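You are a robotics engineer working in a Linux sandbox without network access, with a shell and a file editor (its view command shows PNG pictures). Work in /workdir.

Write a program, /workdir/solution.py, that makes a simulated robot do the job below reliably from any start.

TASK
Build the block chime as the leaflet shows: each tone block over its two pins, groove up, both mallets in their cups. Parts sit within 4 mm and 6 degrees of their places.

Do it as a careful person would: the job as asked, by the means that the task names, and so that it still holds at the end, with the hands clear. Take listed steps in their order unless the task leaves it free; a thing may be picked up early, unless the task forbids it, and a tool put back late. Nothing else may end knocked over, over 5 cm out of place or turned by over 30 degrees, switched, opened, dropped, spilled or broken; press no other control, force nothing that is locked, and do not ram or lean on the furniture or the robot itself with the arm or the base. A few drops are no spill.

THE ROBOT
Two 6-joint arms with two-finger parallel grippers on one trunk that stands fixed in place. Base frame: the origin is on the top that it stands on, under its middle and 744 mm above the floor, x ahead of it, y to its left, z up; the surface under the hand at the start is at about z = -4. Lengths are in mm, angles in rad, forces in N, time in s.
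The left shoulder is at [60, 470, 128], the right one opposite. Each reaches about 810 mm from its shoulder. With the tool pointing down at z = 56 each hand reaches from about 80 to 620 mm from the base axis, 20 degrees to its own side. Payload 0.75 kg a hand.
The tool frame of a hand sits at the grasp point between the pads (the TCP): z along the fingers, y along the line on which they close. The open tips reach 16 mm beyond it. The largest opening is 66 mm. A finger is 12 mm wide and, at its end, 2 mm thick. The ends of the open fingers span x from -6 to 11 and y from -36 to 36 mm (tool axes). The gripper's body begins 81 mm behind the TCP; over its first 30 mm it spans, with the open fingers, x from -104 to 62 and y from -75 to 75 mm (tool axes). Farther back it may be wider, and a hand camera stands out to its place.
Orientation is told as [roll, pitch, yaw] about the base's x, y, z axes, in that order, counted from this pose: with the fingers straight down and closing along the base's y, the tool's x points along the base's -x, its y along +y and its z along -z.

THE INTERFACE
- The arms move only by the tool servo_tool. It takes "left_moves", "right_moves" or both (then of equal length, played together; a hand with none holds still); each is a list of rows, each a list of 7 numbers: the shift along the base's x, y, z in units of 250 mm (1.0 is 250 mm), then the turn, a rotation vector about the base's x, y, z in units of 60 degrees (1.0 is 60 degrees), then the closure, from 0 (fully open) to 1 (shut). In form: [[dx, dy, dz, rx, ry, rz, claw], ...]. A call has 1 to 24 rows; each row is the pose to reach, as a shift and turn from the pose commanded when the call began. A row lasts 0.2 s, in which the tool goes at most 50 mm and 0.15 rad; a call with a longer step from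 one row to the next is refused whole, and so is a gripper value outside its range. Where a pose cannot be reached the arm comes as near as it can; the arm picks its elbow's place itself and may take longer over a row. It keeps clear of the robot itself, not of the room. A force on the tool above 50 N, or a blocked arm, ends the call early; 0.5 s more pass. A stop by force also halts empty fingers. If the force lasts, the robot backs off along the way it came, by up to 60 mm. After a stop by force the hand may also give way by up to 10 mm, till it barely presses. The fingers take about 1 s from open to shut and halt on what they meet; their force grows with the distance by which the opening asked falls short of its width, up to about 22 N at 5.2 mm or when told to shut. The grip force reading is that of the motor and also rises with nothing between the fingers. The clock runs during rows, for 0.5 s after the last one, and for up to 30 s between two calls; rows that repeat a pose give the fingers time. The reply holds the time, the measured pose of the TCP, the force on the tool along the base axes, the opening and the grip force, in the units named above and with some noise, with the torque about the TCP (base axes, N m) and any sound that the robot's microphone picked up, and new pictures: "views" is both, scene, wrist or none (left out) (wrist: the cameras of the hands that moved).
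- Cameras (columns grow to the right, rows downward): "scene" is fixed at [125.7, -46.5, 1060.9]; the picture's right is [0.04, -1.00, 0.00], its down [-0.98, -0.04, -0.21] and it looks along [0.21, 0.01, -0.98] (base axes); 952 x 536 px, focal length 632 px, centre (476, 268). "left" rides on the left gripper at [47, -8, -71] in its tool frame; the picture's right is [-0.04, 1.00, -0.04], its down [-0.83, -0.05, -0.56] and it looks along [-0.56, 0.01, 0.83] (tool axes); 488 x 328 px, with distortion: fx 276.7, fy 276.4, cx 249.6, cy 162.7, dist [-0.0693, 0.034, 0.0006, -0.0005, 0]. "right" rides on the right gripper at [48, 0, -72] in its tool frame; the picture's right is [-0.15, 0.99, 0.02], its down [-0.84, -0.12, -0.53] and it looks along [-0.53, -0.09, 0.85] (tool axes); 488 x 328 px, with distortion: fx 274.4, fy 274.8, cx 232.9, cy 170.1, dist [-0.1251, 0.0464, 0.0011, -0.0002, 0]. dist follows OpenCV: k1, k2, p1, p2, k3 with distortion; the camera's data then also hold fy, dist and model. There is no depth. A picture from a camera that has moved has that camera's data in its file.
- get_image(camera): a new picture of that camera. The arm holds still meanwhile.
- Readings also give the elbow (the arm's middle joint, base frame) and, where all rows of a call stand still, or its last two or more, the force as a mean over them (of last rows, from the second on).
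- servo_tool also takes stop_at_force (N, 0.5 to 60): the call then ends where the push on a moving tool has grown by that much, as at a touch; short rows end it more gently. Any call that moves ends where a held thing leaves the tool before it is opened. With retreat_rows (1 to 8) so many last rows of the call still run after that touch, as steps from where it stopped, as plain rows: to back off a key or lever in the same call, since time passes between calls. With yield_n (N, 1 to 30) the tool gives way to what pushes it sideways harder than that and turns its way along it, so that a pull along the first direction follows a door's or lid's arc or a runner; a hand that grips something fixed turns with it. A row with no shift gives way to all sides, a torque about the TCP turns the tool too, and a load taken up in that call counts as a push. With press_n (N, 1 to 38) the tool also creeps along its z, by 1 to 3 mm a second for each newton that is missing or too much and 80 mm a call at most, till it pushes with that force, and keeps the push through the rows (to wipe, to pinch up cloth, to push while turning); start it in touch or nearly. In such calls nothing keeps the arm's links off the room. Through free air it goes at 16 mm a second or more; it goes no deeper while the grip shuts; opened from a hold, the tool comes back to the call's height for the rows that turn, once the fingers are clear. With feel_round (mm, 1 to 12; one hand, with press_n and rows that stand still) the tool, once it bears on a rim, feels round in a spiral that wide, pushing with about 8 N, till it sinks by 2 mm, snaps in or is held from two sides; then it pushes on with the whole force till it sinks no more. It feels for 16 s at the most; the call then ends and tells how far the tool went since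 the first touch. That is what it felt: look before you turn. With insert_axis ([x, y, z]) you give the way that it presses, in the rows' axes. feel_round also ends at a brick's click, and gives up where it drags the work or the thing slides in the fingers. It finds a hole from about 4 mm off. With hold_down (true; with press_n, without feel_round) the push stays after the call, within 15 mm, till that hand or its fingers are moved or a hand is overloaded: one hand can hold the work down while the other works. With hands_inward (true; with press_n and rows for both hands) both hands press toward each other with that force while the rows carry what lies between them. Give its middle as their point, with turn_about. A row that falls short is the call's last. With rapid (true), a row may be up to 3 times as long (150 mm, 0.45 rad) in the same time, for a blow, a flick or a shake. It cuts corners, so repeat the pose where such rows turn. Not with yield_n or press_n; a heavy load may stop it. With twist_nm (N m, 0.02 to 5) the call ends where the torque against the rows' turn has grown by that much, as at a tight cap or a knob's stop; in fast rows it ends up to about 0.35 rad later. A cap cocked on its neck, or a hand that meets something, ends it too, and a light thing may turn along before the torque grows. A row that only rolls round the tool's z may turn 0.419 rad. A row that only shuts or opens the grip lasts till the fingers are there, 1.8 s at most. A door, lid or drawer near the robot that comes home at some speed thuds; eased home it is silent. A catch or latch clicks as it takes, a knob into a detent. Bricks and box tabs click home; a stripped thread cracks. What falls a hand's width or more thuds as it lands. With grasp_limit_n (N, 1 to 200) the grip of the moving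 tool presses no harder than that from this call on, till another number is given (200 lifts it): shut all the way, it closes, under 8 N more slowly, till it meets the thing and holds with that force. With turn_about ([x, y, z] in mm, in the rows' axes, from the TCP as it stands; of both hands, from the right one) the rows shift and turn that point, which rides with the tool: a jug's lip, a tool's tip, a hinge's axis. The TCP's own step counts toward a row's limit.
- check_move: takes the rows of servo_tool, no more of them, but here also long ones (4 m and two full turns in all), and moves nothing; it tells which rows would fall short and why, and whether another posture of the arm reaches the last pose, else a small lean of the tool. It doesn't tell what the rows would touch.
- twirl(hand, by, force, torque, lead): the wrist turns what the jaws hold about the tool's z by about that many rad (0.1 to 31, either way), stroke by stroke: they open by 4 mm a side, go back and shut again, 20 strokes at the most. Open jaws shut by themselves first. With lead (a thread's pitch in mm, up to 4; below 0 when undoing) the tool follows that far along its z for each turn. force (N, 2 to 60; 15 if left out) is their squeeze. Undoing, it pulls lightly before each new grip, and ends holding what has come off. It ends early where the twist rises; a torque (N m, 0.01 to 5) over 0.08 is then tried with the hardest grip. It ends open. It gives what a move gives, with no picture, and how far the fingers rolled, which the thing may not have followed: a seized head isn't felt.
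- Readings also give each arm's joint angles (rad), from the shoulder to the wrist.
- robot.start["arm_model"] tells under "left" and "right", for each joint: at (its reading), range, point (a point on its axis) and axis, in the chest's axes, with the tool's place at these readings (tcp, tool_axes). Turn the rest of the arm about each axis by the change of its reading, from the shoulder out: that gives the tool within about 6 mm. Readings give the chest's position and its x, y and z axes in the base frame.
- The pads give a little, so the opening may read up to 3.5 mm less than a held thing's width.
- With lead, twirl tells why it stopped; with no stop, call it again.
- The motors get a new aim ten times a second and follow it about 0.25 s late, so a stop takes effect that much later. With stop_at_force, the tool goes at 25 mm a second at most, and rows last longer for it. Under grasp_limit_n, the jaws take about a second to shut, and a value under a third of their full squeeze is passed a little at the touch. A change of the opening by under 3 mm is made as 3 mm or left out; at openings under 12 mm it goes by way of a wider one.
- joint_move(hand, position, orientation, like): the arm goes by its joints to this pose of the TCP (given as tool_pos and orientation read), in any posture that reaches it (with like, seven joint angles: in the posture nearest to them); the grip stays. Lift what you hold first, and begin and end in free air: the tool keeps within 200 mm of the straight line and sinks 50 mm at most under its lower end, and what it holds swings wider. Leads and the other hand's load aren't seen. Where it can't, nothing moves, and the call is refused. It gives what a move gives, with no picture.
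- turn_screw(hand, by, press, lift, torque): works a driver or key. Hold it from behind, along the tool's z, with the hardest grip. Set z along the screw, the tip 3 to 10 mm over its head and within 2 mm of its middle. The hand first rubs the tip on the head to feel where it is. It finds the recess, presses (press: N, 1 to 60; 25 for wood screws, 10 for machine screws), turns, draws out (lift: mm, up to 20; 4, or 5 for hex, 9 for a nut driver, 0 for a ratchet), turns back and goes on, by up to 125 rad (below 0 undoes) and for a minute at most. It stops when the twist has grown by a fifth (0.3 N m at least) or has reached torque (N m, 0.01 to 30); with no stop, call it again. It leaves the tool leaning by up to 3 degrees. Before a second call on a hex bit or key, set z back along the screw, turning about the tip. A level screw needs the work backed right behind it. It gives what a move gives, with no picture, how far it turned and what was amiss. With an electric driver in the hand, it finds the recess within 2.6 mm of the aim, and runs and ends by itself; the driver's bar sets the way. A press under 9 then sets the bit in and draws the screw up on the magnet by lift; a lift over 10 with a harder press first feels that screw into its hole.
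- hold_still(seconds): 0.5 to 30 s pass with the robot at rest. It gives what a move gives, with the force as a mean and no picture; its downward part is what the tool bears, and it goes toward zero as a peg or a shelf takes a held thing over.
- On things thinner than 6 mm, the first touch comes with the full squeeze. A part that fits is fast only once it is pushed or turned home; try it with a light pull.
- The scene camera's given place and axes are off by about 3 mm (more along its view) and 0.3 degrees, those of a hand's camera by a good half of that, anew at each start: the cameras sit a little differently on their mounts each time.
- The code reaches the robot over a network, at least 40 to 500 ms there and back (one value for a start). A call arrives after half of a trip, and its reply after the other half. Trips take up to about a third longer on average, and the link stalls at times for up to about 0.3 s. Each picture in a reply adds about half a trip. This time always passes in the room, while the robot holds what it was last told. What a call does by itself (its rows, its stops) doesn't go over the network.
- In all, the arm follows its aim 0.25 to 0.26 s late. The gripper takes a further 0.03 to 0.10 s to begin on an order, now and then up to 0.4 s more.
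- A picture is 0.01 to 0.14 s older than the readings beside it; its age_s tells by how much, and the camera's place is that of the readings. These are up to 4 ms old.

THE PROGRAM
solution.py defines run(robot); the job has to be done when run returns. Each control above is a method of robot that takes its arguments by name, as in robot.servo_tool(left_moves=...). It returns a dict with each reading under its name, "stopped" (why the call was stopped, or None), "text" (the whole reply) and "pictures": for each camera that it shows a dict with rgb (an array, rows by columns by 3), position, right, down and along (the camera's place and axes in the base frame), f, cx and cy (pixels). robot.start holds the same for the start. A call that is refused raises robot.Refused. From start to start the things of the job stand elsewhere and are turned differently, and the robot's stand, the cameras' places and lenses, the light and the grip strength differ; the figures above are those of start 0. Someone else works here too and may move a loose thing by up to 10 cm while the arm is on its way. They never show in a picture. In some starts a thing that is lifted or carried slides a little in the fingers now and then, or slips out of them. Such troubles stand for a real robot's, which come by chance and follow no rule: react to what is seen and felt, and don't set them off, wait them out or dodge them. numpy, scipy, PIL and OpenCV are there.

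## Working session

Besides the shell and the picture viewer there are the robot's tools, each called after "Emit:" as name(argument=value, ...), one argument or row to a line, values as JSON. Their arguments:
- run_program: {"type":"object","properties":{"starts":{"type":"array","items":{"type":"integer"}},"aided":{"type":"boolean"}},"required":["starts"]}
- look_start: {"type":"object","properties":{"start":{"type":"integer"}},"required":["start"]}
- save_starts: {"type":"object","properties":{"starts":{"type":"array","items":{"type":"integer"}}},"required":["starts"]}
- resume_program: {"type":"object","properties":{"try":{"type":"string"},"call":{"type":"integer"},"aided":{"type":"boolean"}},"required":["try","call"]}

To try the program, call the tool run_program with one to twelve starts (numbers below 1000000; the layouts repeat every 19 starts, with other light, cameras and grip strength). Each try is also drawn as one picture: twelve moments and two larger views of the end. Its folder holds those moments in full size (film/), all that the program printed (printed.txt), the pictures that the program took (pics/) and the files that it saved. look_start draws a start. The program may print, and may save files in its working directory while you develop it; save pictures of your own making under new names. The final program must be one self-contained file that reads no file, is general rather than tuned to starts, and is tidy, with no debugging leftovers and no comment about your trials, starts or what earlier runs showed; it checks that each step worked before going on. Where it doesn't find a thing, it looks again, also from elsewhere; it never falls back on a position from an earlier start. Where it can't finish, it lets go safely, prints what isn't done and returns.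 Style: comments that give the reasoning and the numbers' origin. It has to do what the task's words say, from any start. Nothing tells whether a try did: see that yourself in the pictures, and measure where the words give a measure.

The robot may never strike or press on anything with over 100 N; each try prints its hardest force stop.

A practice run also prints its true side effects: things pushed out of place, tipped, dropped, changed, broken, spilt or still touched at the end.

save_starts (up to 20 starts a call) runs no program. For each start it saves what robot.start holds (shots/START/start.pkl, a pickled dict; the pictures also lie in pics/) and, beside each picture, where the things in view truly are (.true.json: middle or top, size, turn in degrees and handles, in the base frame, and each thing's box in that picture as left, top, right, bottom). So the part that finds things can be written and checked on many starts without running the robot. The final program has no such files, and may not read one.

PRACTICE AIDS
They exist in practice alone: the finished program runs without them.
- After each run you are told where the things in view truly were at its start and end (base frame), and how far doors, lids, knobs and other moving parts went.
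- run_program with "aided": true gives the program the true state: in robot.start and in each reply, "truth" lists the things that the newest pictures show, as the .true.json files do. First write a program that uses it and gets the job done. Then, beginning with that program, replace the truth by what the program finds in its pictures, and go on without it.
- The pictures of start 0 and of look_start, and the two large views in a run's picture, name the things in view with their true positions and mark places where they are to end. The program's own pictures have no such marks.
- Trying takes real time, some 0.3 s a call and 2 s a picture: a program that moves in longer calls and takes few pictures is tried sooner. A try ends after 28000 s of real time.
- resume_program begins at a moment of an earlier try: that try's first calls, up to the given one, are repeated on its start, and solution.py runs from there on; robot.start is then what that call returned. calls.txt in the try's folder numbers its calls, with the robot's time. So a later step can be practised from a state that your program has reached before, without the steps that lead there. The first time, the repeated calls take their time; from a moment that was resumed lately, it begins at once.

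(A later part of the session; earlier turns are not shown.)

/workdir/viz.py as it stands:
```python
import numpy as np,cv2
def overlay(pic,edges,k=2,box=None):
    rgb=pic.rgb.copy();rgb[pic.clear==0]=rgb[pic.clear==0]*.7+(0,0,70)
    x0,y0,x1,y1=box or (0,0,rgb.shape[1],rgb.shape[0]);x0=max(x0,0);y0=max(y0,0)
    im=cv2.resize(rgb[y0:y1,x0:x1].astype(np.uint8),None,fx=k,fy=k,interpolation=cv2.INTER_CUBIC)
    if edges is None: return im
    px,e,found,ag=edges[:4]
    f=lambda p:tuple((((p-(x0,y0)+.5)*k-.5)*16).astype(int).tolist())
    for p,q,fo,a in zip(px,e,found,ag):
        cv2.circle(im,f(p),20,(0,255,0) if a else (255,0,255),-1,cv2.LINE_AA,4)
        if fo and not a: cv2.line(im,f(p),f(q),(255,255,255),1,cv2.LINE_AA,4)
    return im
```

```bash
cd /workdir && sed -n 331,640p src/d_job.py; cat src/z_dbg.py
```

```text
        for (cost, grasp), arm in itertools.product(
                sorted(self.grasps(part), key=lambda entry: entry[0]), arms):
            if cost >= best.cost:
                break
            tool = pose @ grasp
            cost, opening = min((cost + tight + self.awkwardness(arm, tool, gap, lift, boxes), gap)
                                for gap, tight in ((width + 14, 0), (width + 7, 1)))
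            if cost >= best.cost:
                continue
            costs = [cost + self.awkwardness(arm, g @ grasp, width + 7, lift, boxes) for g in goals]
            near_robot = clearance(apply(tool, GRIPPER), self.robot_boxes, 50) < 50
            if min(costs) < best.cost and (not near_robot or arm.allows(tool)):
                best = Plan(min(costs), arm, part, grasp, opening, goals[np.argmin(costs)])
        return best

    def free_spots(self, picture, part, arms):
        """Poses on bare table, best first, where these arms all reach a bar."""
        view, shown, corner = picture.top_view(self.world.camera(picture), 0)
        view = cv2.GaussianBlur(view, (0, 0), 1)
        odd = view - np.median(view[shown], axis=0)
        rough = cv2.morphologyEx(view, cv2.MORPH_GRADIENT, np.ones((3, 3))).max(2) > 0.12
        cluttered = rough | ~shown | (abs(odd).max(2) > 0.45)
        room = skin((0, 0, 10), (part.half[0] * self.world.scale + 15, 40, 1), 6)
        boxes, spots = self.obstacles(part), []
        for x, y, yaw in itertools.product(range(120, 440, 20), range(-360, 200, 20), range(6)):
            stretch = sum(max(0, abs(norm((x, y) - arm.shoulder[:2]) - 400) - 130) for arm in arms)
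            if stretch < 90:
                pose = shift(x, y) @ turn(z=yaw * np.pi / 6)
                points = apply(pose, room)
                cells = ((points[:, :2] - corner) / CELL).astype(int)
                column, row = cells.clip(0, np.array(shown.shape[::-1]) - 1).T
                spots.append((300 * cluttered[row, column].mean() + stretch / 3
                              + max(0, 220 - norm((x, y))) / 5 - clearance(points, boxes, 20), pose))
        return [pose for _, pose in sorted(spots, key=lambda spot: spot[0])]

    # ---- handling

    def settle(self, arm, goal, probes, tolerance):
        """Repeat a short move till these points of the tool's frame are where they should be."""
        for _ in range(6):
            miss = apply(goal, probes) - apply(arm.pose(), probes)
            if norm(miss[:, :2], axis=1).max() < tolerance and abs(miss[:, 2]).max() < 1.5:
                return True
            arm.move(goal)
        return False

    def pick(self, arm, part, goal):
        """Take hold of a part and lift it.  Gives the goal, turned to suit the grasp."""
        world = self.world
        self.make_way_for(arm)
        self.calibrate(arm, part)

        # It may be moved while the hand is on its way: look from afar, then from close by.
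        for _ in range(4):
            plan = self.plan([arm], part, world.value[part], goal)
            if self.missing([part]) or not plan.arm:
                raise Setback(f"the {part.name} is not where the {arm.side} hand can take it")
            grasp, opening = plan.grasp, plan.opening
            DBG.log('PICK', part.name, arm.side, DBG.P(world.value[part]), 'cost', plan[0], 'grasp', DBG.P(grasp @ DOWN), 'open', opening)  #DBG
            arm.spread_fingers()
            self.stand_off(arm, world.value[part] @ grasp, 50, 40 if part in MALLETS else 120)
            picture, seen = self.look(arm)
            if part in seen:
                arm.opening = opening
                self.travel(arm, shift(z=32) @ world.value[part] @ grasp)
                picture, seen = self.look(arm)
                if part in seen:
                    break
            self.doubted.add(part)
            self.survey([part])
            self.make_way_for(arm)
        else:
            raise Setback(f"the {part.name} is not seen clearly enough to take it")

        tool = world.value[part] @ grasp
        self.settle(arm, shift(z=20) @ tool, [(-30, 0, FINGERTIP), (30, 0, FINGERTIP)], 1.2)
        for height in (7, 0):
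            if arm.move(shift(z=height) @ tool, touching=True)[2] < -4.5:
                raise Setback(f"a finger met something beside the {part.name}")
        arm.grip(0)
        if not arm.grips(part):
            raise Setback(f"the fingers did not close on the {part.name}")
        arm.part, arm.source = part, world.value[part]
        arm.hold = inv(arm.pose()) @ arm.source
        DBG.log('  gap', arm.gap, 2 * part.half[1] * world.scale)  #DBG
        arm.move(shift(z=part.depth * world.scale + 10) @ tool)
        if part not in MALLETS:     # a stick's end cannot be told from its dark holder
            self.look(arm)
        return plan.goal

    def release(self, arm):
        """Open just enough not to push a neighbour, and rise clear."""
        part, tool = arm.part, arm.pose()
        arm.part = None
        sideways = 6 if part in MALLETS else 1.5        # a mallet comes to lean in its cup
        self.world.loosen(part, spread((sideways, sideways, 2), 1))
        self.world.value[part] = tool @ arm.hold
        arm.grip(arm.gap + 8)
        arm.follow([arm.drawn_in(shift(z=height) @ tool) for height in (8, 16, 28, 45)])

    def check(self, arm, part, tool):
        """Look at a part that was let go at this tool pose."""
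        arm.spread_fingers()
        self.doubted.add(part)
        for back, up in ((20, 60), (70, 60)) if part in MALLETS else ((50, 110), (-10, 90)):
            self.stand_off(arm, tool, back, up)
            self.look(arm)

    def lay_down(self, arm, spot):
        part = arm.part
        self.travel(arm, shift(z=35) @ spot @ inv(arm.hold))
        with suppress(Setback):     # unseen, it goes down as it last sat in the fingers
            self.look(arm)
        tool = spot @ inv(arm.hold)
        self.settle(arm, shift(z=20) @ tool, [(0, 0, 0)], 1.5)
        for height in (12, 5, -0.5):
            if arm.move(shift(z=height) @ tool, touching=True)[2] < -5:
                break       # it rests on something
        self.release(arm)
        self.check(arm, part, tool)

    def put_aside(self, arm):
        """Free a hand: its load goes back to where it lay, or else to a bare spot."""
        part, boxes = arm.part, self.obstacles(arm.part)
        bulk = np.vstack([skin(*box) for box in part.boxes]) * self.world.scale
        spots = [arm.source]
        if arm.source[2, 3] > 5 or clearance(apply(arm.source, bulk), boxes) < 4:
            spots = [spot @ turn(z=way) for spot in self.free_spots(self.overview(), part, [arm])[:12]
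                     for way in (0, np.pi)]
        self.lay_down(arm, min(spots, key=lambda spot: self.awkwardness(
            arm, spot @ inv(arm.hold), arm.gap + 8, 30, boxes) // 4))

    def fit(self, arm, number, planned):
        """Lower the held part into its seat, and let go once it is seen to be in."""
        world, part = self.world, arm.part
        depth, feet = part.depth * world.scale, part.feet * world.scale

        def seat():
            pose = self.seats(part)[number]
            angle = offset(planned, pose)[5]
            return pose @ turn(z=angle if part in MALLETS else np.pi * round(angle / np.pi))

        def tool(height):
            return shift(z=height) @ seat() @ inv(arm.hold)

        def look():
            """Where the part's feet are, counted from their seats."""
            self.look(arm)
            miss = apply(world.value[part], feet) - apply(seat(), feet)
            DBG.log('   feet', (miss - (0, 0, depth)).ravel())  #DBG
            return miss

        # The base may be moved while the hand is on its way.
        back, up = (-15, 30) if part in MALLETS else (0.85 * part.half[0], 55)
        for sure in (False, True):
            self.make_way_for(arm)
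            self.stand_off(arm, tool(depth), back, up)
            look()
            if sure or BASE not in self.doubted:
                self.travel(arm, tool(depth + 14))
                look()
            if sure or BASE not in self.doubted:
                break
            self.survey([BASE])
            if self.missing([BASE]) or np.isinf(
                    self.awkwardness(arm, tool(0), arm.gap + 8, depth, self.obstacles(part))):
                raise Setback("the base has been moved")

        # Should it not go in where it seems right, try a millimetre to each side.
        for aside in [(0, 0), (0, 0), (1, 0), (-1, 0), (0, 1), (0, -1)]:
            trial = shift(*seat()[:2, :2] @ aside)
            for _ in range(3):
                settled = self.settle(arm, trial @ tool(depth + 3), apply(arm.hold, feet),
                                      0.8 if part in MALLETS else 0.55)
                # So close to the cup, a stick's end would be mistaken for the bore's rim.
                if (settled if part in MALLETS
                        else norm(look()[:, :2] - trial[:2, 3], axis=1).max() < 0.8):
                    break
            # The arm gives way by 1 mm for 4 N, so this presses gently if it finds no hole.
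            for heights in [(1, -1, -3, -6), (-8, -9.5)]:
                arm.follow([trial @ tool(depth + height) for height in heights], touching=True)
                DBG.log('  probe F', arm.force)  #DBG
                self.jostle(part)
                miss = look()
                entered = miss[:, 2].max() < depth - 3 and abs(miss[:, :2]).max() < 6
                if entered or miss[:, 2].max() > depth - 0.5:
                    break
            if entered:
                break
            DBG.log('MISSED', part.name)  #DBG
            arm.move(shift(z=14 + depth - miss[:, 2].min()) @ arm.pose())
            look()
        else:
            raise Setback(f"the {part.name} does not go in")
        for height in (depth / 2 - 3, 0):
            if arm.move(tool(height), touching=True)[2] < -4:
                break
        self.jostle(part)
        let_go = arm.pose()
        self.release(arm)
        self.check(arm, part, let_go)
        DBG.log('PLACED', part.name, DBG.P(world.value[part]), (apply(world.value[part], feet) - apply(seat(), feet)).ravel(), self.sits_in(part, seat()))  #DBG
        if self.missing([part]) or not self.sits_in(part, seat()):
            raise Setback(f"the {part.name} is not seen in its place")

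    def jostle(self, part):
        """After a touch the base may have slid, and what sits on it have shifted in its play."""
        chime = [other for other in self.chime() if other is not part]
        self.world.loosen_together(chime, 0.7, 0.2)
        for other in chime[1:]:
            self.world.loosen(other, spread((0.3, 0.3, 0.05), (0.1, 0.02, 0.15)))

    def install(self, parts, number):
        """Bring one of these parts to that seat, by way of the table if no one grasp will do."""
        world = self.world
        goal = self.seats(parts[0])[number]
        plan = min((self.plan(self.arms, part, world.value[part], goal) for part in parts),
                   key=lambda plan: plan.cost)
        part = plan.part or parts[0]
        if plan.cost > 6 and part not in MALLETS:
            for spot in self.free_spots(self.overview(), part, self.arms)[:12]:
                onward = self.plan(self.arms, part, spot, goal)
                if onward.cost < plan.cost - 2:
                    first = self.plan(self.arms, part, world.value[part], spot)
                    if first.arm:
                        DBG.log('RELAY', part.name, DBG.P(spot), plan.cost, first.cost, onward.cost)  #DBG
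                        self.lay_down(first.arm, self.pick(first.arm, part, spot))
                        plan = onward
                        break
        if not plan.arm:
            raise Setback(f"no hand can bring the {part.name} to its place")
        self.fit(plan.arm, number, self.pick(plan.arm, part, goal))

    def back_off(self):
        """After a setback, open the empty hands and raise both."""
        for arm in self.arms:
            if arm.part and not arm.grips(arm.part):    # it fell, from about here
                self.world.value[arm.part] = arm.pose() @ arm.hold
                self.world.forget(arm.part)
                self.doubted.add(arm.part)
                arm.part = None
            with suppress(Setback):
                if not arm.part:
                    arm.grip(max(arm.opening, arm.gap + 8))
                if arm.pose()[2, 3] < CRUISE:
                    arm.move(arm.drawn_in(shift(z=50) @ arm.pose()))

    def get_bearings(self):
        """Find what the scene camera shows, and measure the right arm against the base."""
        picture = self.overview()
        self.leaflets = find_leaflets(picture, self.world.camera(picture))
        self.seek(picture, PARTS)
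        self.survey([BASE])
        if not self.missing([BASE]):
            self.calibrate(self.arms[0], BASE)

    def advance(self):
        """Fill the next open place.  False once a last look finds none."""
        for arm in self.arms:
            if arm.part:
                self.put_aside(arm)
        if not self.arms[0].calibrated:
            self.get_bearings()
        self.survey(PARTS)
        if self.missing([BASE]):
            raise Setback("the base was not found")
        if not self.open_places():
            for yaw in (-0.7, 0.7):
                self.gaze(self.arms[0], self.world.value[BASE][:2, 3], yaw)
            self.survey(PARTS)
        parts, number = (self.open_places() + [([], None)])[0]
        for part in self.missing(self.chime() + parts):
            raise Setback(f"the {part.name} was not found")
        if parts:
            self.install(parts, number)
        return bool(parts)

    def build(self):
        setbacks = []
        # The same trouble four times over will not go away.
        while len(setbacks) < MOST_SETBACKS and all(setbacks.count(why) < 4 for why in setbacks):
            try:
                if not self.advance():
                    print("The chime is built.")
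                    break
            except (Setback, self.robot.Refused) as why:
                DBG.log('SETBACK', why)  #DBG
                setbacks.append(str(why))
                self.back_off()
        else:
            undone = [part.name for part in PARTS if part not in self.chime() or self.missing([part])]
            print(f"Stopped, as {setbacks[-1]}.  Not done: {', '.join(undone)}.")
        for arm in sorted(self.arms, key=lambda arm: not arm.part):
            with suppress(Setback, self.robot.Refused):
                if arm.part:
                    self.put_aside(arm)
                self.park(arm)


def run(robot):
    Builder(robot).build()


# ==== development only ====
import pickle, time, traceback
class DBG:
    ncc = {}; verbose = False; lines = []; edges = None; hook = None; ncall = 0
    @staticmethod
    def log(*a):
        with np.printoptions(precision=2, suppress=True, linewidth=200):
            s = f'[{DBG.ncall}] ' + ' '.join(f'{x:.2f}' if isinstance(x, (float, np.floating)) else str(x) for x in a)
        DBG.lines.append(s)
        if DBG.verbose: print(s)
    @staticmethod
    def P(T): return f'({T[0,3]:.1f},{T[1,3]:.1f},{T[2,3]:.1f} y{bearing(T[:3,0])/DEG:.1f} t{np.arccos(np.clip(T[2,2],-1,1))/DEG:.1f})'
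    @staticmethod
    def S(s): return f'{s.hits}/{s.count}' + ('' if s.fits else '!') + ('' if min([1]+s.shares) > .7 else str([round(float(x),2) for x in s.shares]))
    @staticmethod
    def cand(part, pose, value, s):
        DBG.log('   cand', part.name, DBG.ncc.get(pose.tobytes(), 0.), DBG.P(value[part]), 's', round(value['scale'][0], 3).__str__(), DBG.S(s))
    moves = []
    @staticmethod
    def look(b, arm, pic, sg):
        w = b.world
        s = ' '.join(f"{p.name.replace('first ','1').replace('second ','2')[:3]}:{DBG.S(x)}" for p, x in sg.items() if x.count)
        if arm and arm.part: DBG.log('  look', s, 'hold', DBG.P(DOWN @ arm.hold), 'd', offset(arm.hold, DBG.old) / spread(1, 1))
        else: DBG.log('  look', pic.camera, s, f's {w.scale:.4f}', *([w.value[arm.side, 'joints'] / DEG] if arm else []))
        DBG.snap(b)
    @staticmethod
    def watch(b, pic):
        def observe(*a):
            del b.world.observe
            DBG.look(b, None, pic, b.world.observe(*a))
        b.world.observe = observe
    snaps = {}
    @staticmethod
    def snap(b):
        w = b.world; N = lambda k: getattr(k, 'name', k)
        DBG.snaps[DBG.ncall] = dict(value={N(k): v.copy() for k, v in w.value.items()}, rows={N(k): v for k, v in w.rows.items()}, cov=w.cov.copy(),
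            known=[p.name for p in w.known], doubted=[p.name for p in b.doubted], leaflets=b.leaflets,
            arms=[dict(reading=a.reading, gap=a.gap, opening=a.opening, part=N(a.part), hold=a.hold, command=a.command, source=a.source, play=a.play, heading=a.heading, calibrated=a.calibrated) for a in b.arms])
    @staticmethod
    def restore(b, sn):
        w = b.world; P = {p.name: p for p in PARTS}; K = lambda k: P.get(k, k)
        w.value = {K(k): v.copy() for k, v in sn['value'].items()}; w.rows = {K(k): v for k, v in sn['rows'].items()}; w.cov = sn['cov'].copy(); w.known = [P[k] for k in sn['known']]
        b.doubted = {P[k] for k in sn['doubted']}; b.leaflets = sn['leaflets']
        for a, d in zip(b.arms, sn['arms']): a.__dict__.update(d); a.part = P.get(a.part)

class Recorder:
    def __init__(s, robot): s.robot = robot; s.start = robot.start; s.Refused = robot.Refused; s.calls = []
    def __getattr__(s, name):
        def call(**kw):
            DBG.ncall += 1
            try: r = getattr(s.robot, name)(**kw)
            except s.Refused as e: s.calls.append((name, kw, str(e))); raise
            s.calls.append((name, kw, r)); return r
        return call
_run = run
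def run(robot):
    rec = Recorder(robot); t0 = time.time()
    try:
        if 'RESUME' in globals():
            import base64, zlib
            rec.start, sn, DBG.ncall = pickle.loads(zlib.decompress(base64.b64decode(RESUME))); rec.calls = [('old', {}, '')] * DBG.ncall
            b = Builder(rec); DBG.restore(b, sn); globals().get('script', Builder.build)(b)
        else: _run(rec)
    except Exception: DBG.log('CRASH', traceback.format_exc()[-700:])
    DBG.log('END calls', DBG.ncall, 'pics', sum(c[0] == 'get_image' for c in rec.calls), 'real s', time.time() - t0, 'cpu', time.process_time())
    open('log.txt', 'w').write('\n'.join(DBG.lines) + '\n')
    def pack(r):
        if not isinstance(r, dict) or not r.get('pictures'): return r
        return dict(r, pictures={k: dict(p, rgb=cv2.imencode('.png', p['rgb'])[1]) for k, p in r['pictures'].items()})
    pickle.dump((rec.start, [(n, k, pack(r)) for n, k, r in rec.calls], DBG.moves, DBG.snaps), open('rec.pkl', 'wb'))
    print(DBG.lines[-1])
```

```bash
cd /workdir && cat build.py rep lg calls.py replay.py t3.py ed.py; ls; ls runs 2>/dev/null | tail -30
```

```text
import glob,sys,re
fs=sorted(glob.glob('/workdir/src/[a-y]_*.py'));body=''.join(open(f).read() for f in fs)
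dev=body+open('/workdir/src/z_dbg.py').read()
final=''.join(l for l in body.splitlines(True) if '#DBG' not in l)
open('/workdir/dev.py','w').write(dev);open('/workdir/final.py','w').write(final)
if sys.argv[1:2]==['resume']:    # build.py resume RUN:START CALL [script.py]
    import pickle,base64,zlib,numpy as np,replay,dev as D
    start,calls,moves,snaps=pickle.load(open(replay.folder(sys.argv[2])+'/rec.pkl','rb'));n=int(sys.argv[3]);sn=snaps[n]
    start=dict(start,pictures={k:dict(p,rgb=np.zeros((9,9,3),np.uint8)) for k,p in start['pictures'].items()})
    for side,a in zip(('right','left'),sn['arms']):
        if 'command' not in a:
            class R: pass
            R.start=start;m=[m for m in moves if m[0]==side and m[7]<=n][-1]
            a.update(command=D.Arm(R,side,D.World()).tool_at(m[3]+m[4]+np.array([1.2,13,6,2.5,4,1.5])*1e-3*m[5]),sag=m[4],heading=m[5],calibrated=True)
    dev+='\nRESUME = %r\n'%base64.b64encode(zlib.compress(pickle.dumps((start,sn,n))))
    if len(sys.argv)>4: dev+=open(sys.argv[4]).read()
if len(sys.argv)>1: open('/workdir/solution.py','w').write(final if sys.argv[1]=='final' else dev)
#!/bin/bash
# rep RUN : the notable lines of each try
for d in /workdir/runs/$1_start*; do echo "== ${d##*/} $(grep -c PLACED $d/log.txt) placed; $(head -1 $d/printed.txt | cut -c1-150)"; grep -E "SETBACK|MISSED|CRASH|pushed|False$|Error|RELAY|${2:-zzzz}" $d/log.txt | tr -s ' ' | cut -c1-110 | head -${N:-14}; done
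#!/bin/bash
# lg RUN:START from to [exclude]
awk -v a=$2 -v b=$3 '{n=substr($1,2)+0} n>=a&&n<=b' /workdir/runs/${1/:/_start}/log.txt | grep -v -E "${4:-zzzz}" | tr -s ' ' | sed -E 's/ s [0-9.]+ \[[^]]*\]$//' | cut -c1-${W:-170}
"calls.py RUN from to: servo calls with the robot's remarks; with no range, only those with remarks"
import sys,replay,numpy as np
np.set_printoptions(precision=0,suppress=True,linewidth=200)
import pickle
start,calls=pickle.load(open(replay.folder(sys.argv[1])+'/rec.pkl','rb'))[:2];a,b=map(int,sys.argv[2:4]) if len(sys.argv)>3 else (0,1e9)
for i,(n,k,r) in enumerate(calls):
    if n=='servo_tool' and a<=i+1<=b:
        s='right' if 'right_moves' in k else 'left';rem=[l.split('can:')[-1][:200] for l in r['text'].splitlines() if 'out of reach' in l or 'stopped' in l or 'sound' in l or 'hear' in l]
        if rem or len(sys.argv)>3: print(i+1,s[0],len(k[s+'_moves']),np.array(k[s+'_moves'])[-1,:3]*250,np.array(r[s+'_tool_pos']),'gap',r[s+'_finger_gap'],np.round(r[s+'_joint angles'],2).tolist(),*rem)
"""replay.py RUN calls... : replays a try with the program version that ran it (or dev.py with NEW=1) and draws overlays"""
import sys,os,pickle,glob,importlib.util,numpy as np,cv2
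from viz import overlay;from mont import mont
def folder(run): return sorted(glob.glob('/workdir/runs/'+(run.replace(':','_start') if ':' in run else run+'*')))[-1]
def loadrec(run):
    start,calls,moves=pickle.load(open(folder(run)+'/rec.pkl','rb'))[:3]
    for n,k,r in calls:
        if isinstance(r,dict) and r.get('pictures'):
            for p in r['pictures'].values(): p['rgb']=cv2.imdecode(p['rgb'],1)
    return start,calls,moves
def state(run,n,cache={}):
    "the builder as it stood just after the look at call n, and that picture"
    import dev
    if run not in cache: cache[run]=loadrec(run),pickle.load(open(folder(run)+'/rec.pkl','rb'))[3]
    (start,calls,_),snaps=cache[run];sn=snaps[n]
    class R:
        Refused=KeyError
        def check_move(s,**k): return dict(text='')
    r=R();r.start=start;b=dev.Builder(r);w=b.world;dev.DBG.restore(b,sn)
    cam=calls[n-1][1]['camera'];pic=dev.Picture(cam,calls[n-1][2]['pictures'][cam])
    if cam!='scene': pic.mask_fingers(w.value[cam,'mount'],w.arms[cam].gap)
    return b,pic
if __name__=='__main__':
    import dev
    ims=[];tags=[]
    for a in sys.argv[1:]:
        if ':' in a: run=a;continue
        b,pic=state(run,int(a));dev.DBG.edges=None
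        if b.world.known and not os.environ.get('RAW'): b.world.match(pic,list(b.world.known))
        k=float(os.environ.get('K',1.3));ims.append(overlay(pic,dev.DBG.edges,k*(1 if pic.camera!='scene' else .512)));tags.append(run+' '+a)
    mont(ims,min(len(ims),int(4/k)),'v/m1.png',1,tags)
"t3.py RUN last [show calls]: feeds the pictures of a recorded try through the present code: look + seek"
import sys,os,replay,dev
from dev import *
from viz import overlay;from mont import mont
start,calls,_=replay.loadrec(sys.argv[1]);last=int(sys.argv[2]);show=[int(a) for a in sys.argv[3:]];ims=[]
class R:
    Refused=KeyError
    def get_image(s,camera): return s.reply
r=R();r.start=start;b=Builder(r);DBG.cand=lambda *a:0;DBG.verbose=not show
for i,(n,k,rep) in enumerate(calls[:last]):
    if n=='get_image':
        DBG.ncall=i+1;r.reply=rep;c=k['camera'];pic=b.scene() if c=='scene' else b.look(b.world.arms[c])[0];w=b.world
        if i+1 in show: w.match(pic,list(w.known));ims.append(overlay(pic,DBG.edges,1.6));print(i+1,DBG.P(w.value[BASE]),w.scale,w.value['stand'])
        if show and c!='scene': continue
        m=b.missing(PARTS);leads=b.seek(pic,PARTS)
        print('     found',[p.name for p in m if p not in b.missing(PARTS)],'leads',np.round(leads).tolist(),'sd',np.sqrt(w.cov[0,0]).round(4))
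if show: mont(ims,2,'v/m1.png',1,[str(s) for s in show])
def sub(f,a,b):
    f='/workdir/src/'+f;s=open(f).read();assert s.count(a)==1,(s.count(a),a);open(f,'w').write(s.replace(a,b))
def between(f,a,b,new):
    "replace from the start of a up to (not including) b"
    f='/workdir/src/'+f;s=open(f).read();assert s.count(a)==1,(s.count(a),a);i=s.index(a);j=s.index(b,i+1) if b else len(s);open(f,'w').write(s[:i]+new+s[j:])
build.py
calls.py
dev.py
e1.py
e2.py
e3.py
ed.py
final.py
geo.py
kin.py
lg
lib0.py
mont.py
o1.txt
o2.txt
old
pics
plot.py
rep
replay.py
runs
scenes.py
shots
solution.py
src
start0
t1.py
t2.py
t3.py
t4.py
t_find.py
t_mv.py
t_plan.py
t_play.py
v
viz.py
x_env.py
zoom.py
004_start17
004_start5
005_start13
005_start17
005_start2
006_start13
006_start2
008_start2
009_start2
010_start2
011_start2
012_start0
012_start15
012_start18
012_start3
012_start5
012_start6
013_start10
013_start11
013_start12
013_start13
013_start14
013_start16
013_start18
013_start4
013_start6
013_start7
013_start8
013_start9
014_start18
```

```bash
cd /workdir && W=190 ./lg 013:16 300 350
```

```text
[301] look right bas:68/71 1ra:13/16 2ra:19/23 ora:25/25 yel:48/48 gre:73/73 blu:100/100 pur:96/96
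[301] travel right (427.0,-118.1,148.7 y2.3 t1.1) room 18.00 ends 30.00 30.00 1 148.69
[303] look right bas:38/38 1ra:18/21 ora:8/8 yel:41/41 gre:45/45 blu:66/66 pur:58/58
[303] PLACED purple block (416.6,-118.5,37.0 y-177.8 t0.1) [-0.56 -0.85 0.11 -0.56 -0.73 0.24] True
[303] PICK first mallet right (282.1,-477.5,130.6 y0.5 t0.0) cost 1.28 grasp (0.3,0.0,4.1 y0.0 t10.0) open 36.03
[303] travel right (232.4,-478.0,174.7 y0.5 t10.0) room 18.00 ends 30.00 30.00 3 200.00
[306] look right bas:26/30[0.64] 1ma:28/28
[306] travel right (282.5,-477.5,166.5 y0.5 t10.0) room 11.98 ends 30.00 23.98 1 166.55
[308] look right bas:11/11 2ra:2/3 red:13/13 1ma:28/28 2ma:17/26
[309] move (282.7,-477.6,154.0 y0.5 t10.0) left [-0.41 -0.49 -1.77 0.12 0.04 0.03] F [0.9 0.3 3.5]
[310] move (282.7,-477.6,154.0 y0.5 t10.0) left [ 0.88 -0.56 0.52 -0.09 -0.08 0. ] F [2.8 0.7 2.5]
[311] move T (282.7,-477.6,141.0 y0.5 t10.0) left [ 0.46 0.74 -1.21 -0.08 0.21 0.06] F [0.4 1.1 3.5]
[312] move T (282.7,-477.6,134.0 y0.5 t10.0) left [-0.02 0.28 -0.32 -0.07 0.21 0.09] F [ 0.7 -1.2 2.2]
[313] gap 19.20 22.03
[314] move (282.7,-477.6,172.6 y0.5 t10.0) left [-0.34 0.47 0.45 -0.05 0.15 0.12] F [ 0.2 0.7 -4.2]
[314] travel right (445.8,-70.8,204.2 y40.1 t10.2) room 4.61 ends 30.00 29.59 3 205.28
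[317] look bas:2/2 1ma:41/41 hold (-0.7,0.2,-4.1 y-0.1 t10.3) d [-0.42 0.67 -0.2 0.46 0.07 -0.08]
[317] feet [ 1.15 -2.14 20.02]
[317] travel right (444.9,-70.4,187.9 y40.0 t10.3) room 1.59 ends 19.53 13.59 1 187.93
[319] look bas:3/3 1ma:41/42 hold (-0.7,0.3,-3.9 y-0.1 t10.3) d [ 0.07 0.03 -0.16 0.05 -0.01 -0. ]
[319] feet [ 1.06 -1.97 11.86]
[320] move (445.0,-70.4,176.8 y40.0 t10.3) left [-0.31 0.76 1.1 0.14 0.1 0.18] F [10.1 11.7 4. ]
[321] move (445.0,-70.4,176.8 y40.0 t10.3) left [-0.32 -1.24 2.28 -0.04 -0.2 -0.11] F [-9. -9.4 -3.5]
[322] move (445.0,-70.4,176.8 y40.0 t10.3) left [ 0.19 0.56 -1.31 0.05 0.03 -0.08] F [7.4 8.9 1.5]
[323] probe F [9. 8. 4.8]
[324] look bas:4/4 1ma:41/41 hold (-0.6,0.2,-4.1 y-0.1 t10.5) d [-0.09 -0.06 0.11 0.04 0.24 -0. ]
[324] feet [ 1.39 0.28 -1.01]
[325] probe F [ 1.1 1.5 11.5]
[326] look bas:2/2 1ma:38/40 hold (-0.7,0.2,-4.0 y-0.2 t11.3) d [ 0.03 -0.02 -0.1 0.17 0.81 -0.02]
[326] feet [ 1.85 0.88 -0.98]
[326] MISSED first mallet
[327] move (445.8,-69.8,187.8 y39.9 t11.6) left [ 0.11 -1. 1.38 -0.06 -0.13 0.01] F [-8.5 -8.7 -5.2]
[328] look bas:1/1 1ma:40/40 hold (-0.7,0.2,-3.9 y-0.2 t11.4) d [ 0.01 0.03 -0.04 0.04 0.02 -0.01]
[328] feet [ 1.34 1.71 12.75]
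[329] move (444.7,-70.4,176.7 y40.0 t11.4) left [ 0.57 -0.01 -1.46 -0.33 0.25 -0.26] F [ 9.4 11.1 3.4]
[330] probe F [7.1 7.2 2. ]
[331] look bas:2/2 1ma:36/38 hold (-0.7,0.2,-3.8 y-0.2 t11.6) d [ 0.03 -0.04 -0.08 -0.03 0.28 0.01]
[331] feet [ 1.15 -0.48 0.19]
[331] MISSED first mallet
[332] move (445.3,-70.9,187.7 y39.9 t11.9) left [-0. -0.13 1.31 0.28 -0.18 0.28] F [-8.9 -9.1 -4.4]
[333] look bas:1/1 1ma:38/38 hold (-0.7,0.2,-3.8 y-0.2 t11.7) d [ 0. 0.05 -0.01 0.08 0. -0.01]
[333] feet [ 0.99 -1.53 12.61]
[334] move (445.6,-69.8,176.7 y40.0 t11.7) left [-0.97 0.65 1.18 0.12 -0.04 0.05] F [3.5 3. 2.8]
[335] move (445.6,-69.8,176.7 y40.0 t11.7) left [-0.17 0.75 0.27 0. -0.07 0.14] F [ 5.5 5.2 -0.1]
[336] probe F [9.9 9.7 4.2]
[337] look bas:2/2 1ma:39/40 hold (-0.7,0.2,-3.8 y-0.2 t11.6) d [-0.01 0.01 -0.03 0.07 -0.1 -0.01]
[337] feet [ 1.54 1.68 -0.88]
[338] probe F [ 4.7 5.1 13.3]
[339] look bas:1/1 1ma:36/38 hold (-0.7,0.2,-3.7 y-0.2 t12.1) d [ 0.01 -0. -0.05 0.12 0.54 -0.01]
[339] feet [ 2.45 1.9 -1.09]
[339] MISSED first mallet
[340] move (446.0,-69.2,187.6 y40.1 t12.7) left [ 0.04 -1.16 -0.32 -0.26 0.02 -0.06] F [-6.4 -5.7 -3. ]
[341] look 1ma:37/38 hold (-0.7,0.2,-3.7 y-0.2 t12.4) d [-0.01 -0.01 -0.07 0.01 0.28 0. ]
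[341] feet [ 2.14 2.93 14.2 ]
[342] move (444.0,-71.1,176.5 y40.0 t12.4) left [-0.2 0.56 -1.74 0.07 0.17 -0.16] F [ 9.9 10.5 3.4]
[343] move (444.0,-71.1,176.5 y40.0 t12.4) left [-0.2 -0.44 1.55 -0.13 0.14 0.16] F [2.6 3.9 2. ]
[344] move (444.0,-71.1,176.5 y40.0 t12.4) left [ 0.8 0.75 0.69 0.25 -0.22 0.16] F [-7.5 -7.7 -4. ]
[345] move (444.0,-71.1,176.5 y40.0 t12.4) left [-0.3 -0.45 -1.23 0.1 -0.04 0.15] F [-8.3 -8.1 -4.2]
[346] probe F [8.4 7.8 4.6]
[347] look bas:2/2 1ma:36/38 hold (-0.7,0.2,-3.7 y-0.2 t12.6) d [-0.03 -0.02 0.07 0.09 0.16 -0.01]
[347] feet [-0.22 0.21 -1.1 ]
[348] probe F [ 4.3 4.9 14. ]
[349] look bas:1/1 1ma:34/36 hold (-0.7,0.2,-3.6 y-0.2 t13.5) d [-0. 0.02 -0.09 0.14 0.92 -0.01]
[349] feet [ 0.31 0.69 -0.78]
[349] MISSED first mallet
[350] move (444.8,-70.1,187.5 y39.9 t13.7) left [-0.43 -0.03 -0.15 0.15 0.02 -0.1 ] F [-1.2 -0.6 1. ]
```

```bash
cd /workdir && W=190 ./lg 013:12 1 80 "move|cand|travel"
```

```text
[5] look scene s 1.0000
[5] leaflet 0.41 [ 536. -852.] 428
[5] leaflet 0.39 [456. 524.] 380
[5] leaflet 0.37 [624. 4.] 412
[6] look scene red:20/21 ora:28/31 gre:33/33 pur:61/93 1ma:27/27 2ma:26/27 s 0.9491
[8] look right ora:41/42 gre:7/7 pur:32/116![0.09, 0.17] 1ma:10/28! 2ma:11/28!
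[9] look scene red:0/21![0.0, 0.0] ora:28/31 gre:33/33 pur:66/93 1ma:27/27 2ma:26/27 s 0.9626
[11] look right ora:70/70 gre:98/119![1.0, 0.0]
[12] look scene red:8/20![0.8, 0.0] ora:28/31 gre:33/33 pur:32/93![0.4, 0.0] 1ma:27/27 2ma:25/27 s 0.9627
[14] look right pur:31/118![0.25, 0.17] 1ma:0/28! 2ma:0/3!
[15] look scene red:8/20![0.8, 0.0] ora:28/31 gre:33/33 pur:63/93 1ma:27/27 2ma:25/27 s 0.9624
[17] look right ora:20/120![0.33, 0.33] gre:5/55![0.42] 1ma:0/17!
[18] look scene red:11/21![0.0, 0.71] ora:28/31 gre:33/33 pur:63/93 1ma:26/27 2ma:18/27 s 0.9623
[20] look right ora:12/97![0.42] gre:2/26!
[21] look scene red:1/21![0.0, 0.0] ora:30/31 gre:29/33 pur:56/93 1ma:27/27 2ma:25/27 s 0.9621
[24] look right
[25] look scene red:9/21![0.83, 0.0] ora:28/31 gre:33/33 pur:63/93 1ma:27/27 2ma:24/27 s 0.9620
[28] look right red:1/2 pur:12/64![0.25]
[29] look scene red:2/21![0.0, 0.29] ora:28/31 gre:31/33 pur:34/93![0.8, 0.5] 1ma:27/27 2ma:24/27 s 0.9619
[31] look right
[32] look scene red:8/21![0.83, 0.0] ora:28/31 gre:32/33 pur:0/93![0.0, 0.0] 1ma:27/27 2ma:25/27 s 0.9619
[34] look right pur:9/97![0.0, 0.0]
[35] look scene red:9/21![0.83, 0.0] ora:28/31 gre:31/33 pur:54/93 1ma:27/27 2ma:25/27 s 0.9616
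[37] look right red:34/120![0.0, 0.08]
[39] look right red:5/27![0.0]
[41] look right red:0/3! bas:131/151
[43] look right gre:30/86![0.0] bas:96/132![0.0, 1.0]
[45] pushed 56 156 [ -2.62 -10.78 -0.19 -0.13 -0.21 0.31]
[45] look right red:0/9![0.0] bas:156/159
[47] look right red:4/113![0.0, 0.11] bas:68/109![0.0]
[49] pushed 42 141 [ 3.24 -1.06 -2.15 -0.06 -0.02 0.07]
[49] look right red:0/1! bas:141/145
[51] look right ora:79/82 gre:71/93![0.0] bas:41/136![0.03]
[53] look right ora:0/7![0.0] gre:4/120![0.33, 0.0] bas:1/12!
[55] pushed 9 42 [ 6.08 3.53 0.04 -0.04 -0.21 -0.02]
[55] look right ora:0/6! gre:6/98![0.25, 0.0] bas:36/172![0.11, 0.08]
[57] look right red:33/120![0.0, 0.0] bas:0/41![0.0]
[59] look right red:40/59![0.4, 0.0] gre:22/115![0.58, 0.0] pur:1/75![0.0] bas:13/130![0.0, 0.59]
[61] look right gre:0/39![0.0] bas:150/172 1ra:6/32![0.0]
[63] look right ora:29/95![0.0, 0.0] bas:0/54!
[65] look right ora:9/120![0.0, 0.0] bas:56/63 blu:7/99![0.0, 0.58]
[67] pushed 55 145 [ -1.09 -11.96 -0.05 -0. -0.03 -0.07]
[67] look right ora:32/119![0.0, 0.0] bas:113/113 blu:0/119![0.0, 0.0]
[69] look right gre:31/91![0.0] pur:17/93![0.08] 2ma:0/23! bas:53/55 1ra:2/162![0.0, 0.0]
[71] look right red:0/4! gre:1/116![0.0, 0.0] pur:79/119![0.27, 0.33] bas:0/18![0.0] 1ra:0/83![0.0] 2ra:29/75![0.1]
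[73] look right red:1/115![0.0, 0.11] gre:14/119![0.0, 0.0] pur:1/80![0.09] bas:0/65![0.0] 1ra:1/65![0.0]
[75] look right gre:78/118![0.0, 0.1] pur:8/110![0.0, 0.25] 2ma:4/27! bas:28/86![0.0, 0.64] 1ra:11/151![0.0, 0.0] 2ra:4/126![0.0, 0.0]
[77] pushed 19 51 [-3.18 0.14 -0.02 -0.02 0. -0.01]
[77] look right pur:12/86![0.33] bas:32/33 1ra:3/142![0.0, 0.29] 2ra:5/158![0.0, 0.06]
[79] look right 1ma:2/26! 2ma:2/23! bas:135/160 1ra:43/96![0.1] 2ra:32/83![0.14]
```

```bash
cd /workdir && export OMP_NUM_THREADS=1 && python build.py dev && K=1.9 python replay.py 013:12 6 8 11 14 && ./lg 013:12 1 12 "move|travel" | cut -c1-130 | head -70
```

```text
[5] look scene s 1.0000
[5] leaflet 0.41 [ 536. -852.] 428
[5] leaflet 0.39 [456. 524.] 380
[5] leaflet 0.37 [624. 4.] 412
[5] cand base 0.52 (50.6,-571.8,0.0 y-96.0 t0.0) s 1.034 8/141![0.0, 0.0]
[5] cand base 0.47 (61.0,-544.8,0.0 y-95.8 t0.0) s 1.025 13/140![0.06, 0.0]
[5] cand base 0.47 (52.7,-603.0,-0.0 y-92.2 t0.0) s 1.032 3/139![0.0, 0.0]
[5] cand base 0.45 (58.4,-522.4,0.0 y-94.1 t0.0) s 1.009 7/135![0.11, 0.0]
[5] cand base 0.44 (64.6,-488.9,0.0 y73.8 t0.0) s 1.006 7/130![0.0, 0.0]
[5] cand first rail 0.46 (190.4,-148.4,-0.0 y75.9 t0.0) s 1.007 48/63![0.2]
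[5] cand first rail 0.45 (259.1,-157.8,-0.0 y96.7 t0.0) s 1.01 69/81
[5] cand first rail 0.41 (199.9,-110.6,-0.0 y75.7 t0.0) s 1.005 38/61![0.4]
[5] cand first rail 0.41 (180.0,-189.6,-0.0 y76.1 t0.0) s 1.01 59/63
[5] cand first rail 0.36 (254.2,-117.3,-0.0 y96.6 t0.0) s 1.014 52/79![0.17]
[5] cand second rail 0.46 (190.4,-148.4,-0.0 y75.9 t0.0) s 1.007 48/63![0.2]
[5] cand second rail 0.45 (259.1,-157.8,-0.0 y96.7 t0.0) s 1.01 69/81
[5] cand second rail 0.41 (199.9,-110.6,-0.0 y75.7 t0.0) s 1.005 38/61![0.4]
[5] cand second rail 0.41 (180.0,-189.6,-0.0 y76.1 t0.0) s 1.01 59/63
[5] cand second rail 0.36 (254.2,-117.3,-0.0 y96.6 t0.0) s 1.014 52/79![0.17]
[5] cand red block 0.45 (402.4,-652.1,0.0 y94.4 t0.0) s 1.019 54/109![0.64, 0.17]
[5] cand red block 0.44 (430.4,174.9,0.0 y150.2 t0.0) s 0.956 19/20
[5] cand orange block 0.54 (442.7,-452.8,-0.0 y9.9 t0.0) s 0.955 29/31
[5] cand yellow block 0.55 (441.4,-453.4,0.0 y9.7 t0.0) s 0.956 14/16
[5] cand yellow block 0.47 (437.2,169.3,-0.0 y150.1 t0.0) s 0.955 4/4
[5] cand yellow block 0.47 (190.5,-157.7,-0.0 y75.1 t0.0) s 0.953 54/93![0.2, 1.0]
[5] cand yellow block 0.46 (199.2,-117.4,-0.0 y75.0 t0.0) s 0.952 51/92![0.17, 0.4]
[5] cand yellow block 0.43 (180.5,-196.1,-0.0 y76.1 t0.0) s 0.952 53/93[0.6, 1.0]
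[5] cand green block 0.49 (436.4,-454.2,0.0 y9.4 t0.0) s 0.956 10/12
[5] cand green block 0.46 (609.1,-386.8,0.0 y17.6 t0.0) s 0.954 30/33
[5] cand green block 0.45 (441.2,168.6,0.0 y149.9 t0.0) s 0.955 5/6
[5] cand green block 0.43 (418.1,178.8,0.0 y150.2 t0.0) s 0.956 12/12
[5] cand green block 0.42 (405.7,-643.0,0.0 y94.1 t0.0) s 0.956 53/101![0.38, 0.0]
[5] cand blue block 0.51 (607.9,-387.5,-0.0 y18.3 t0.0) s 0.955 15/17
[5] cand blue block 0.34 (406.8,-648.1,-0.0 y94.3 t0.0) s 0.955 51/101![0.38, 0.33]
[5] cand blue block 0.33 (13.4,-71.5,0.0 y15.0 t0.0) s 0.954 3/29![0.33, 0.0]
[5] cand blue block 0.33 (265.3,-540.6,-0.0 y5.2 t0.0) s 0.955 7/37![0.29, 0.12]
[5] cand blue block 0.32 (669.6,151.7,-0.0 y50.0 t0.0) s 0.954 2/22![0.0, 0.33]
[5] cand purple block 0.47 (618.2,-384.5,0.0 y18.7 t0.0) s 0.955 22/25
[5] cand purple block 0.39 (184.5,-179.4,-0.0 y75.5 t0.0) s 0.952 57/93[1.0, 0.67]
[5] cand purple block 0.38 (194.9,-141.0,-0.0 y75.3 t0.0) s 0.953 56/94
[5] cand purple block 0.36 (410.1,183.6,-0.0 y150.2 t0.0) s 0.954 12/14
[5] cand purple block 0.35 (425.3,-456.0,0.0 y10.6 t0.0) s 0.955 19/19
[5] cand first mallet 0.69 (268.1,-389.3,125.1 y-0.0 t0.0) s 0.952 27/27
[5] cand second mallet 0.69 (268.1,-389.5,125.1 y0.0 t0.0) s 0.952 27/27
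[5] cand second mallet 0.64 (266.7,-324.6,125.1 y-0.0 t0.0) s 0.951 27/27
[6] look scene red:20/21 ora:28/31 gre:33/33 pur:61/93 1ma:27/27 2ma:26/27 s 0.9491
[6] cand base 0.50 (47.6,-580.7,-0.0 y-94.7 t0.0) s 0.951 7/132![0.0, 0.0]
[6] cand base 0.45 (51.9,-557.2,0.0 y-93.3 t0.0) s 0.95 6/124![0.0, 0.0]
[6] cand base 0.44 (50.7,-606.5,0.0 y-93.1 t0.0) s 0.949 8/135![0.06, 0.0]
[6] cand base 0.44 (55.9,-528.2,0.0 y-93.0 t0.0) s 0.951 5/121![0.0, 0.0]
[6] cand base 0.43 (83.9,-423.9,-0.0 y73.8 t0.0) s 0.95 22/129![0.14, 0.1]
[8] look right ora:41/42 gre:7/7 pur:32/116![0.09, 0.17] 1ma:10/28! 2ma:11/28!
[8] cand base 0.49 (435.7,-120.0,-0.0 y81.8 t0.0) s 0.962 38/118![0.08, 0.5]
[8] cand base 0.45 (434.6,-157.6,-0.0 y81.5 t0.0) s 0.964 32/138![0.14, 0.06]
[8] cand base 0.44 (435.2,-167.2,-0.0 y-87.1 t0.0) s 0.964 58/132![0.0, 0.29]
[8] cand base 0.43 (464.1,-124.8,0.0 y86.1 t0.0) s 0.963 10/133![0.11, 0.07]
[8] cand base 0.43 (438.8,-176.6,0.0 y-87.0 t0.0) s 0.965 50/141![0.0, 0.1]
[9] look scene red:0/21![0.0, 0.0] ora:28/31 gre:33/33 pur:66/93 1ma:27/27 2ma:26/27 s 0.9626
[9] cand base 0.51 (53.1,-579.6,-0.0 y-92.2 t0.0) s 0.962 9/134![0.0, 0.0]
[9] cand base 0.47 (53.6,-549.1,0.0 y-95.4 t0.0) s 0.963 8/130![0.06, 0.0]
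[9] cand base 0.46 (52.2,-525.7,-0.0 y-95.1 t0.0) s 0.963 4/124![0.0, 0.0]
[9] cand base 0.46 (51.4,-601.5,0.0 y-96.4 t0.0) s 0.963 3/137![0.0, 0.0]
[9] cand base 0.45 (85.8,-397.0,-0.0 y73.6 t0.0) s 0.964 21/130![0.14, 0.1]
[11] look right ora:70/70 gre:98/119![1.0, 0.0]
[11] cand base 0.31 (434.6,-173.4,0.0 y-80.9 t0.0) s 0.963 8/100![0.12]
[11] cand base 0.31 (434.3,-199.3,-0.0 y98.3 t0.0) s 0.964 2/41![0.0]
[11] cand base 0.30 (436.9,-206.6,0.0 y-80.4 t0.0) s 0.962 0/87![0.0]
[11] cand base 0.30 (435.3,-171.4,0.0 y100.3 t0.0) s 0.965 1/59![0.0]
[12] look scene red:8/20![0.8, 0.0] ora:28/31 gre:33/33 pur:32/93![0.4, 0.0] 1ma:27/27 2ma:25/27 s 0.9627
[12] cand base 0.49 (53.0,-581.5,-0.0 y-91.5 t0.0) s 0.962 9/133![0.06, 0.0]
```

View /workdir/v/m1.png

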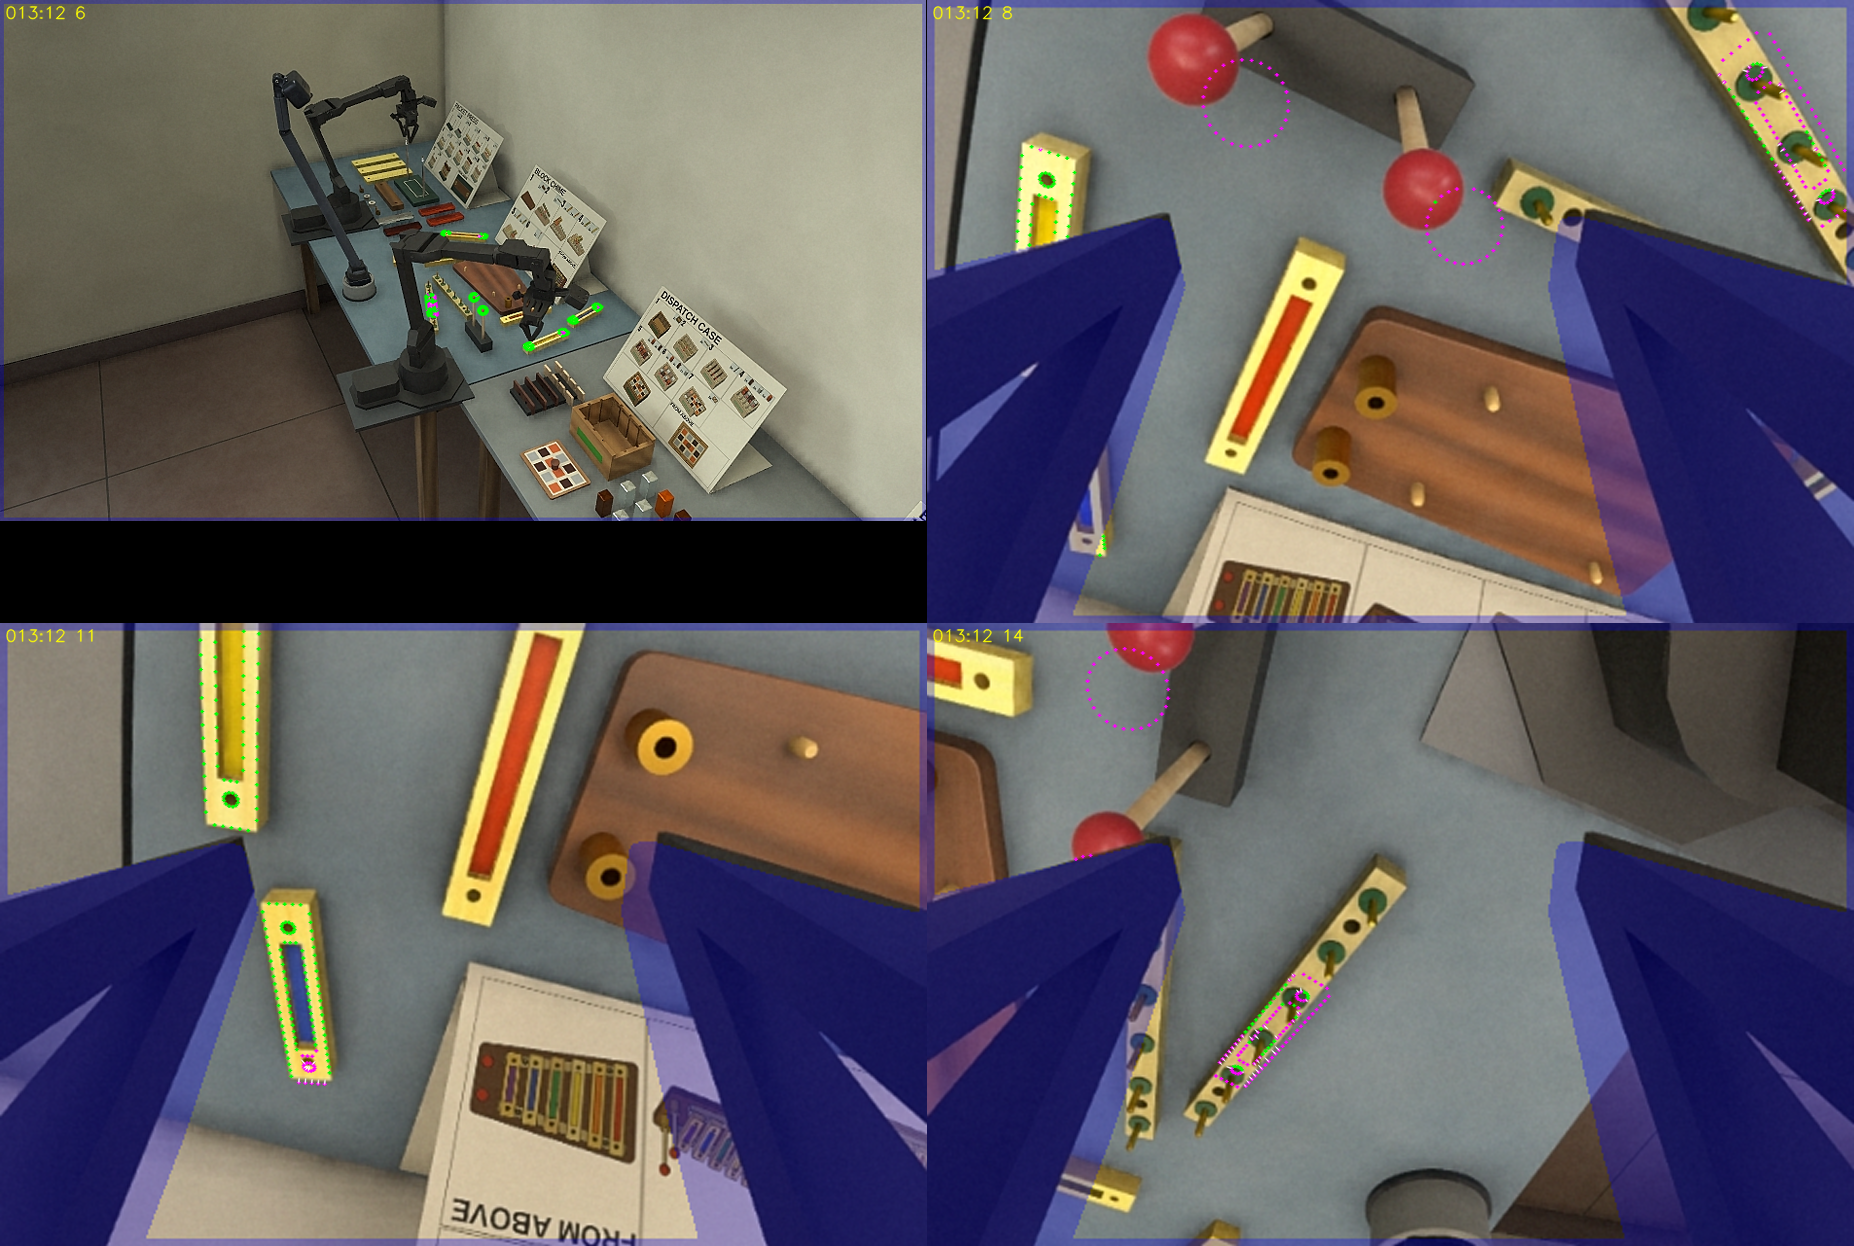

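```bash
cd /workdir && export OMP_NUM_THREADS=1 && K=1.9 python replay.py 013:16 317 319 324 349
```

```text
(no output)
```

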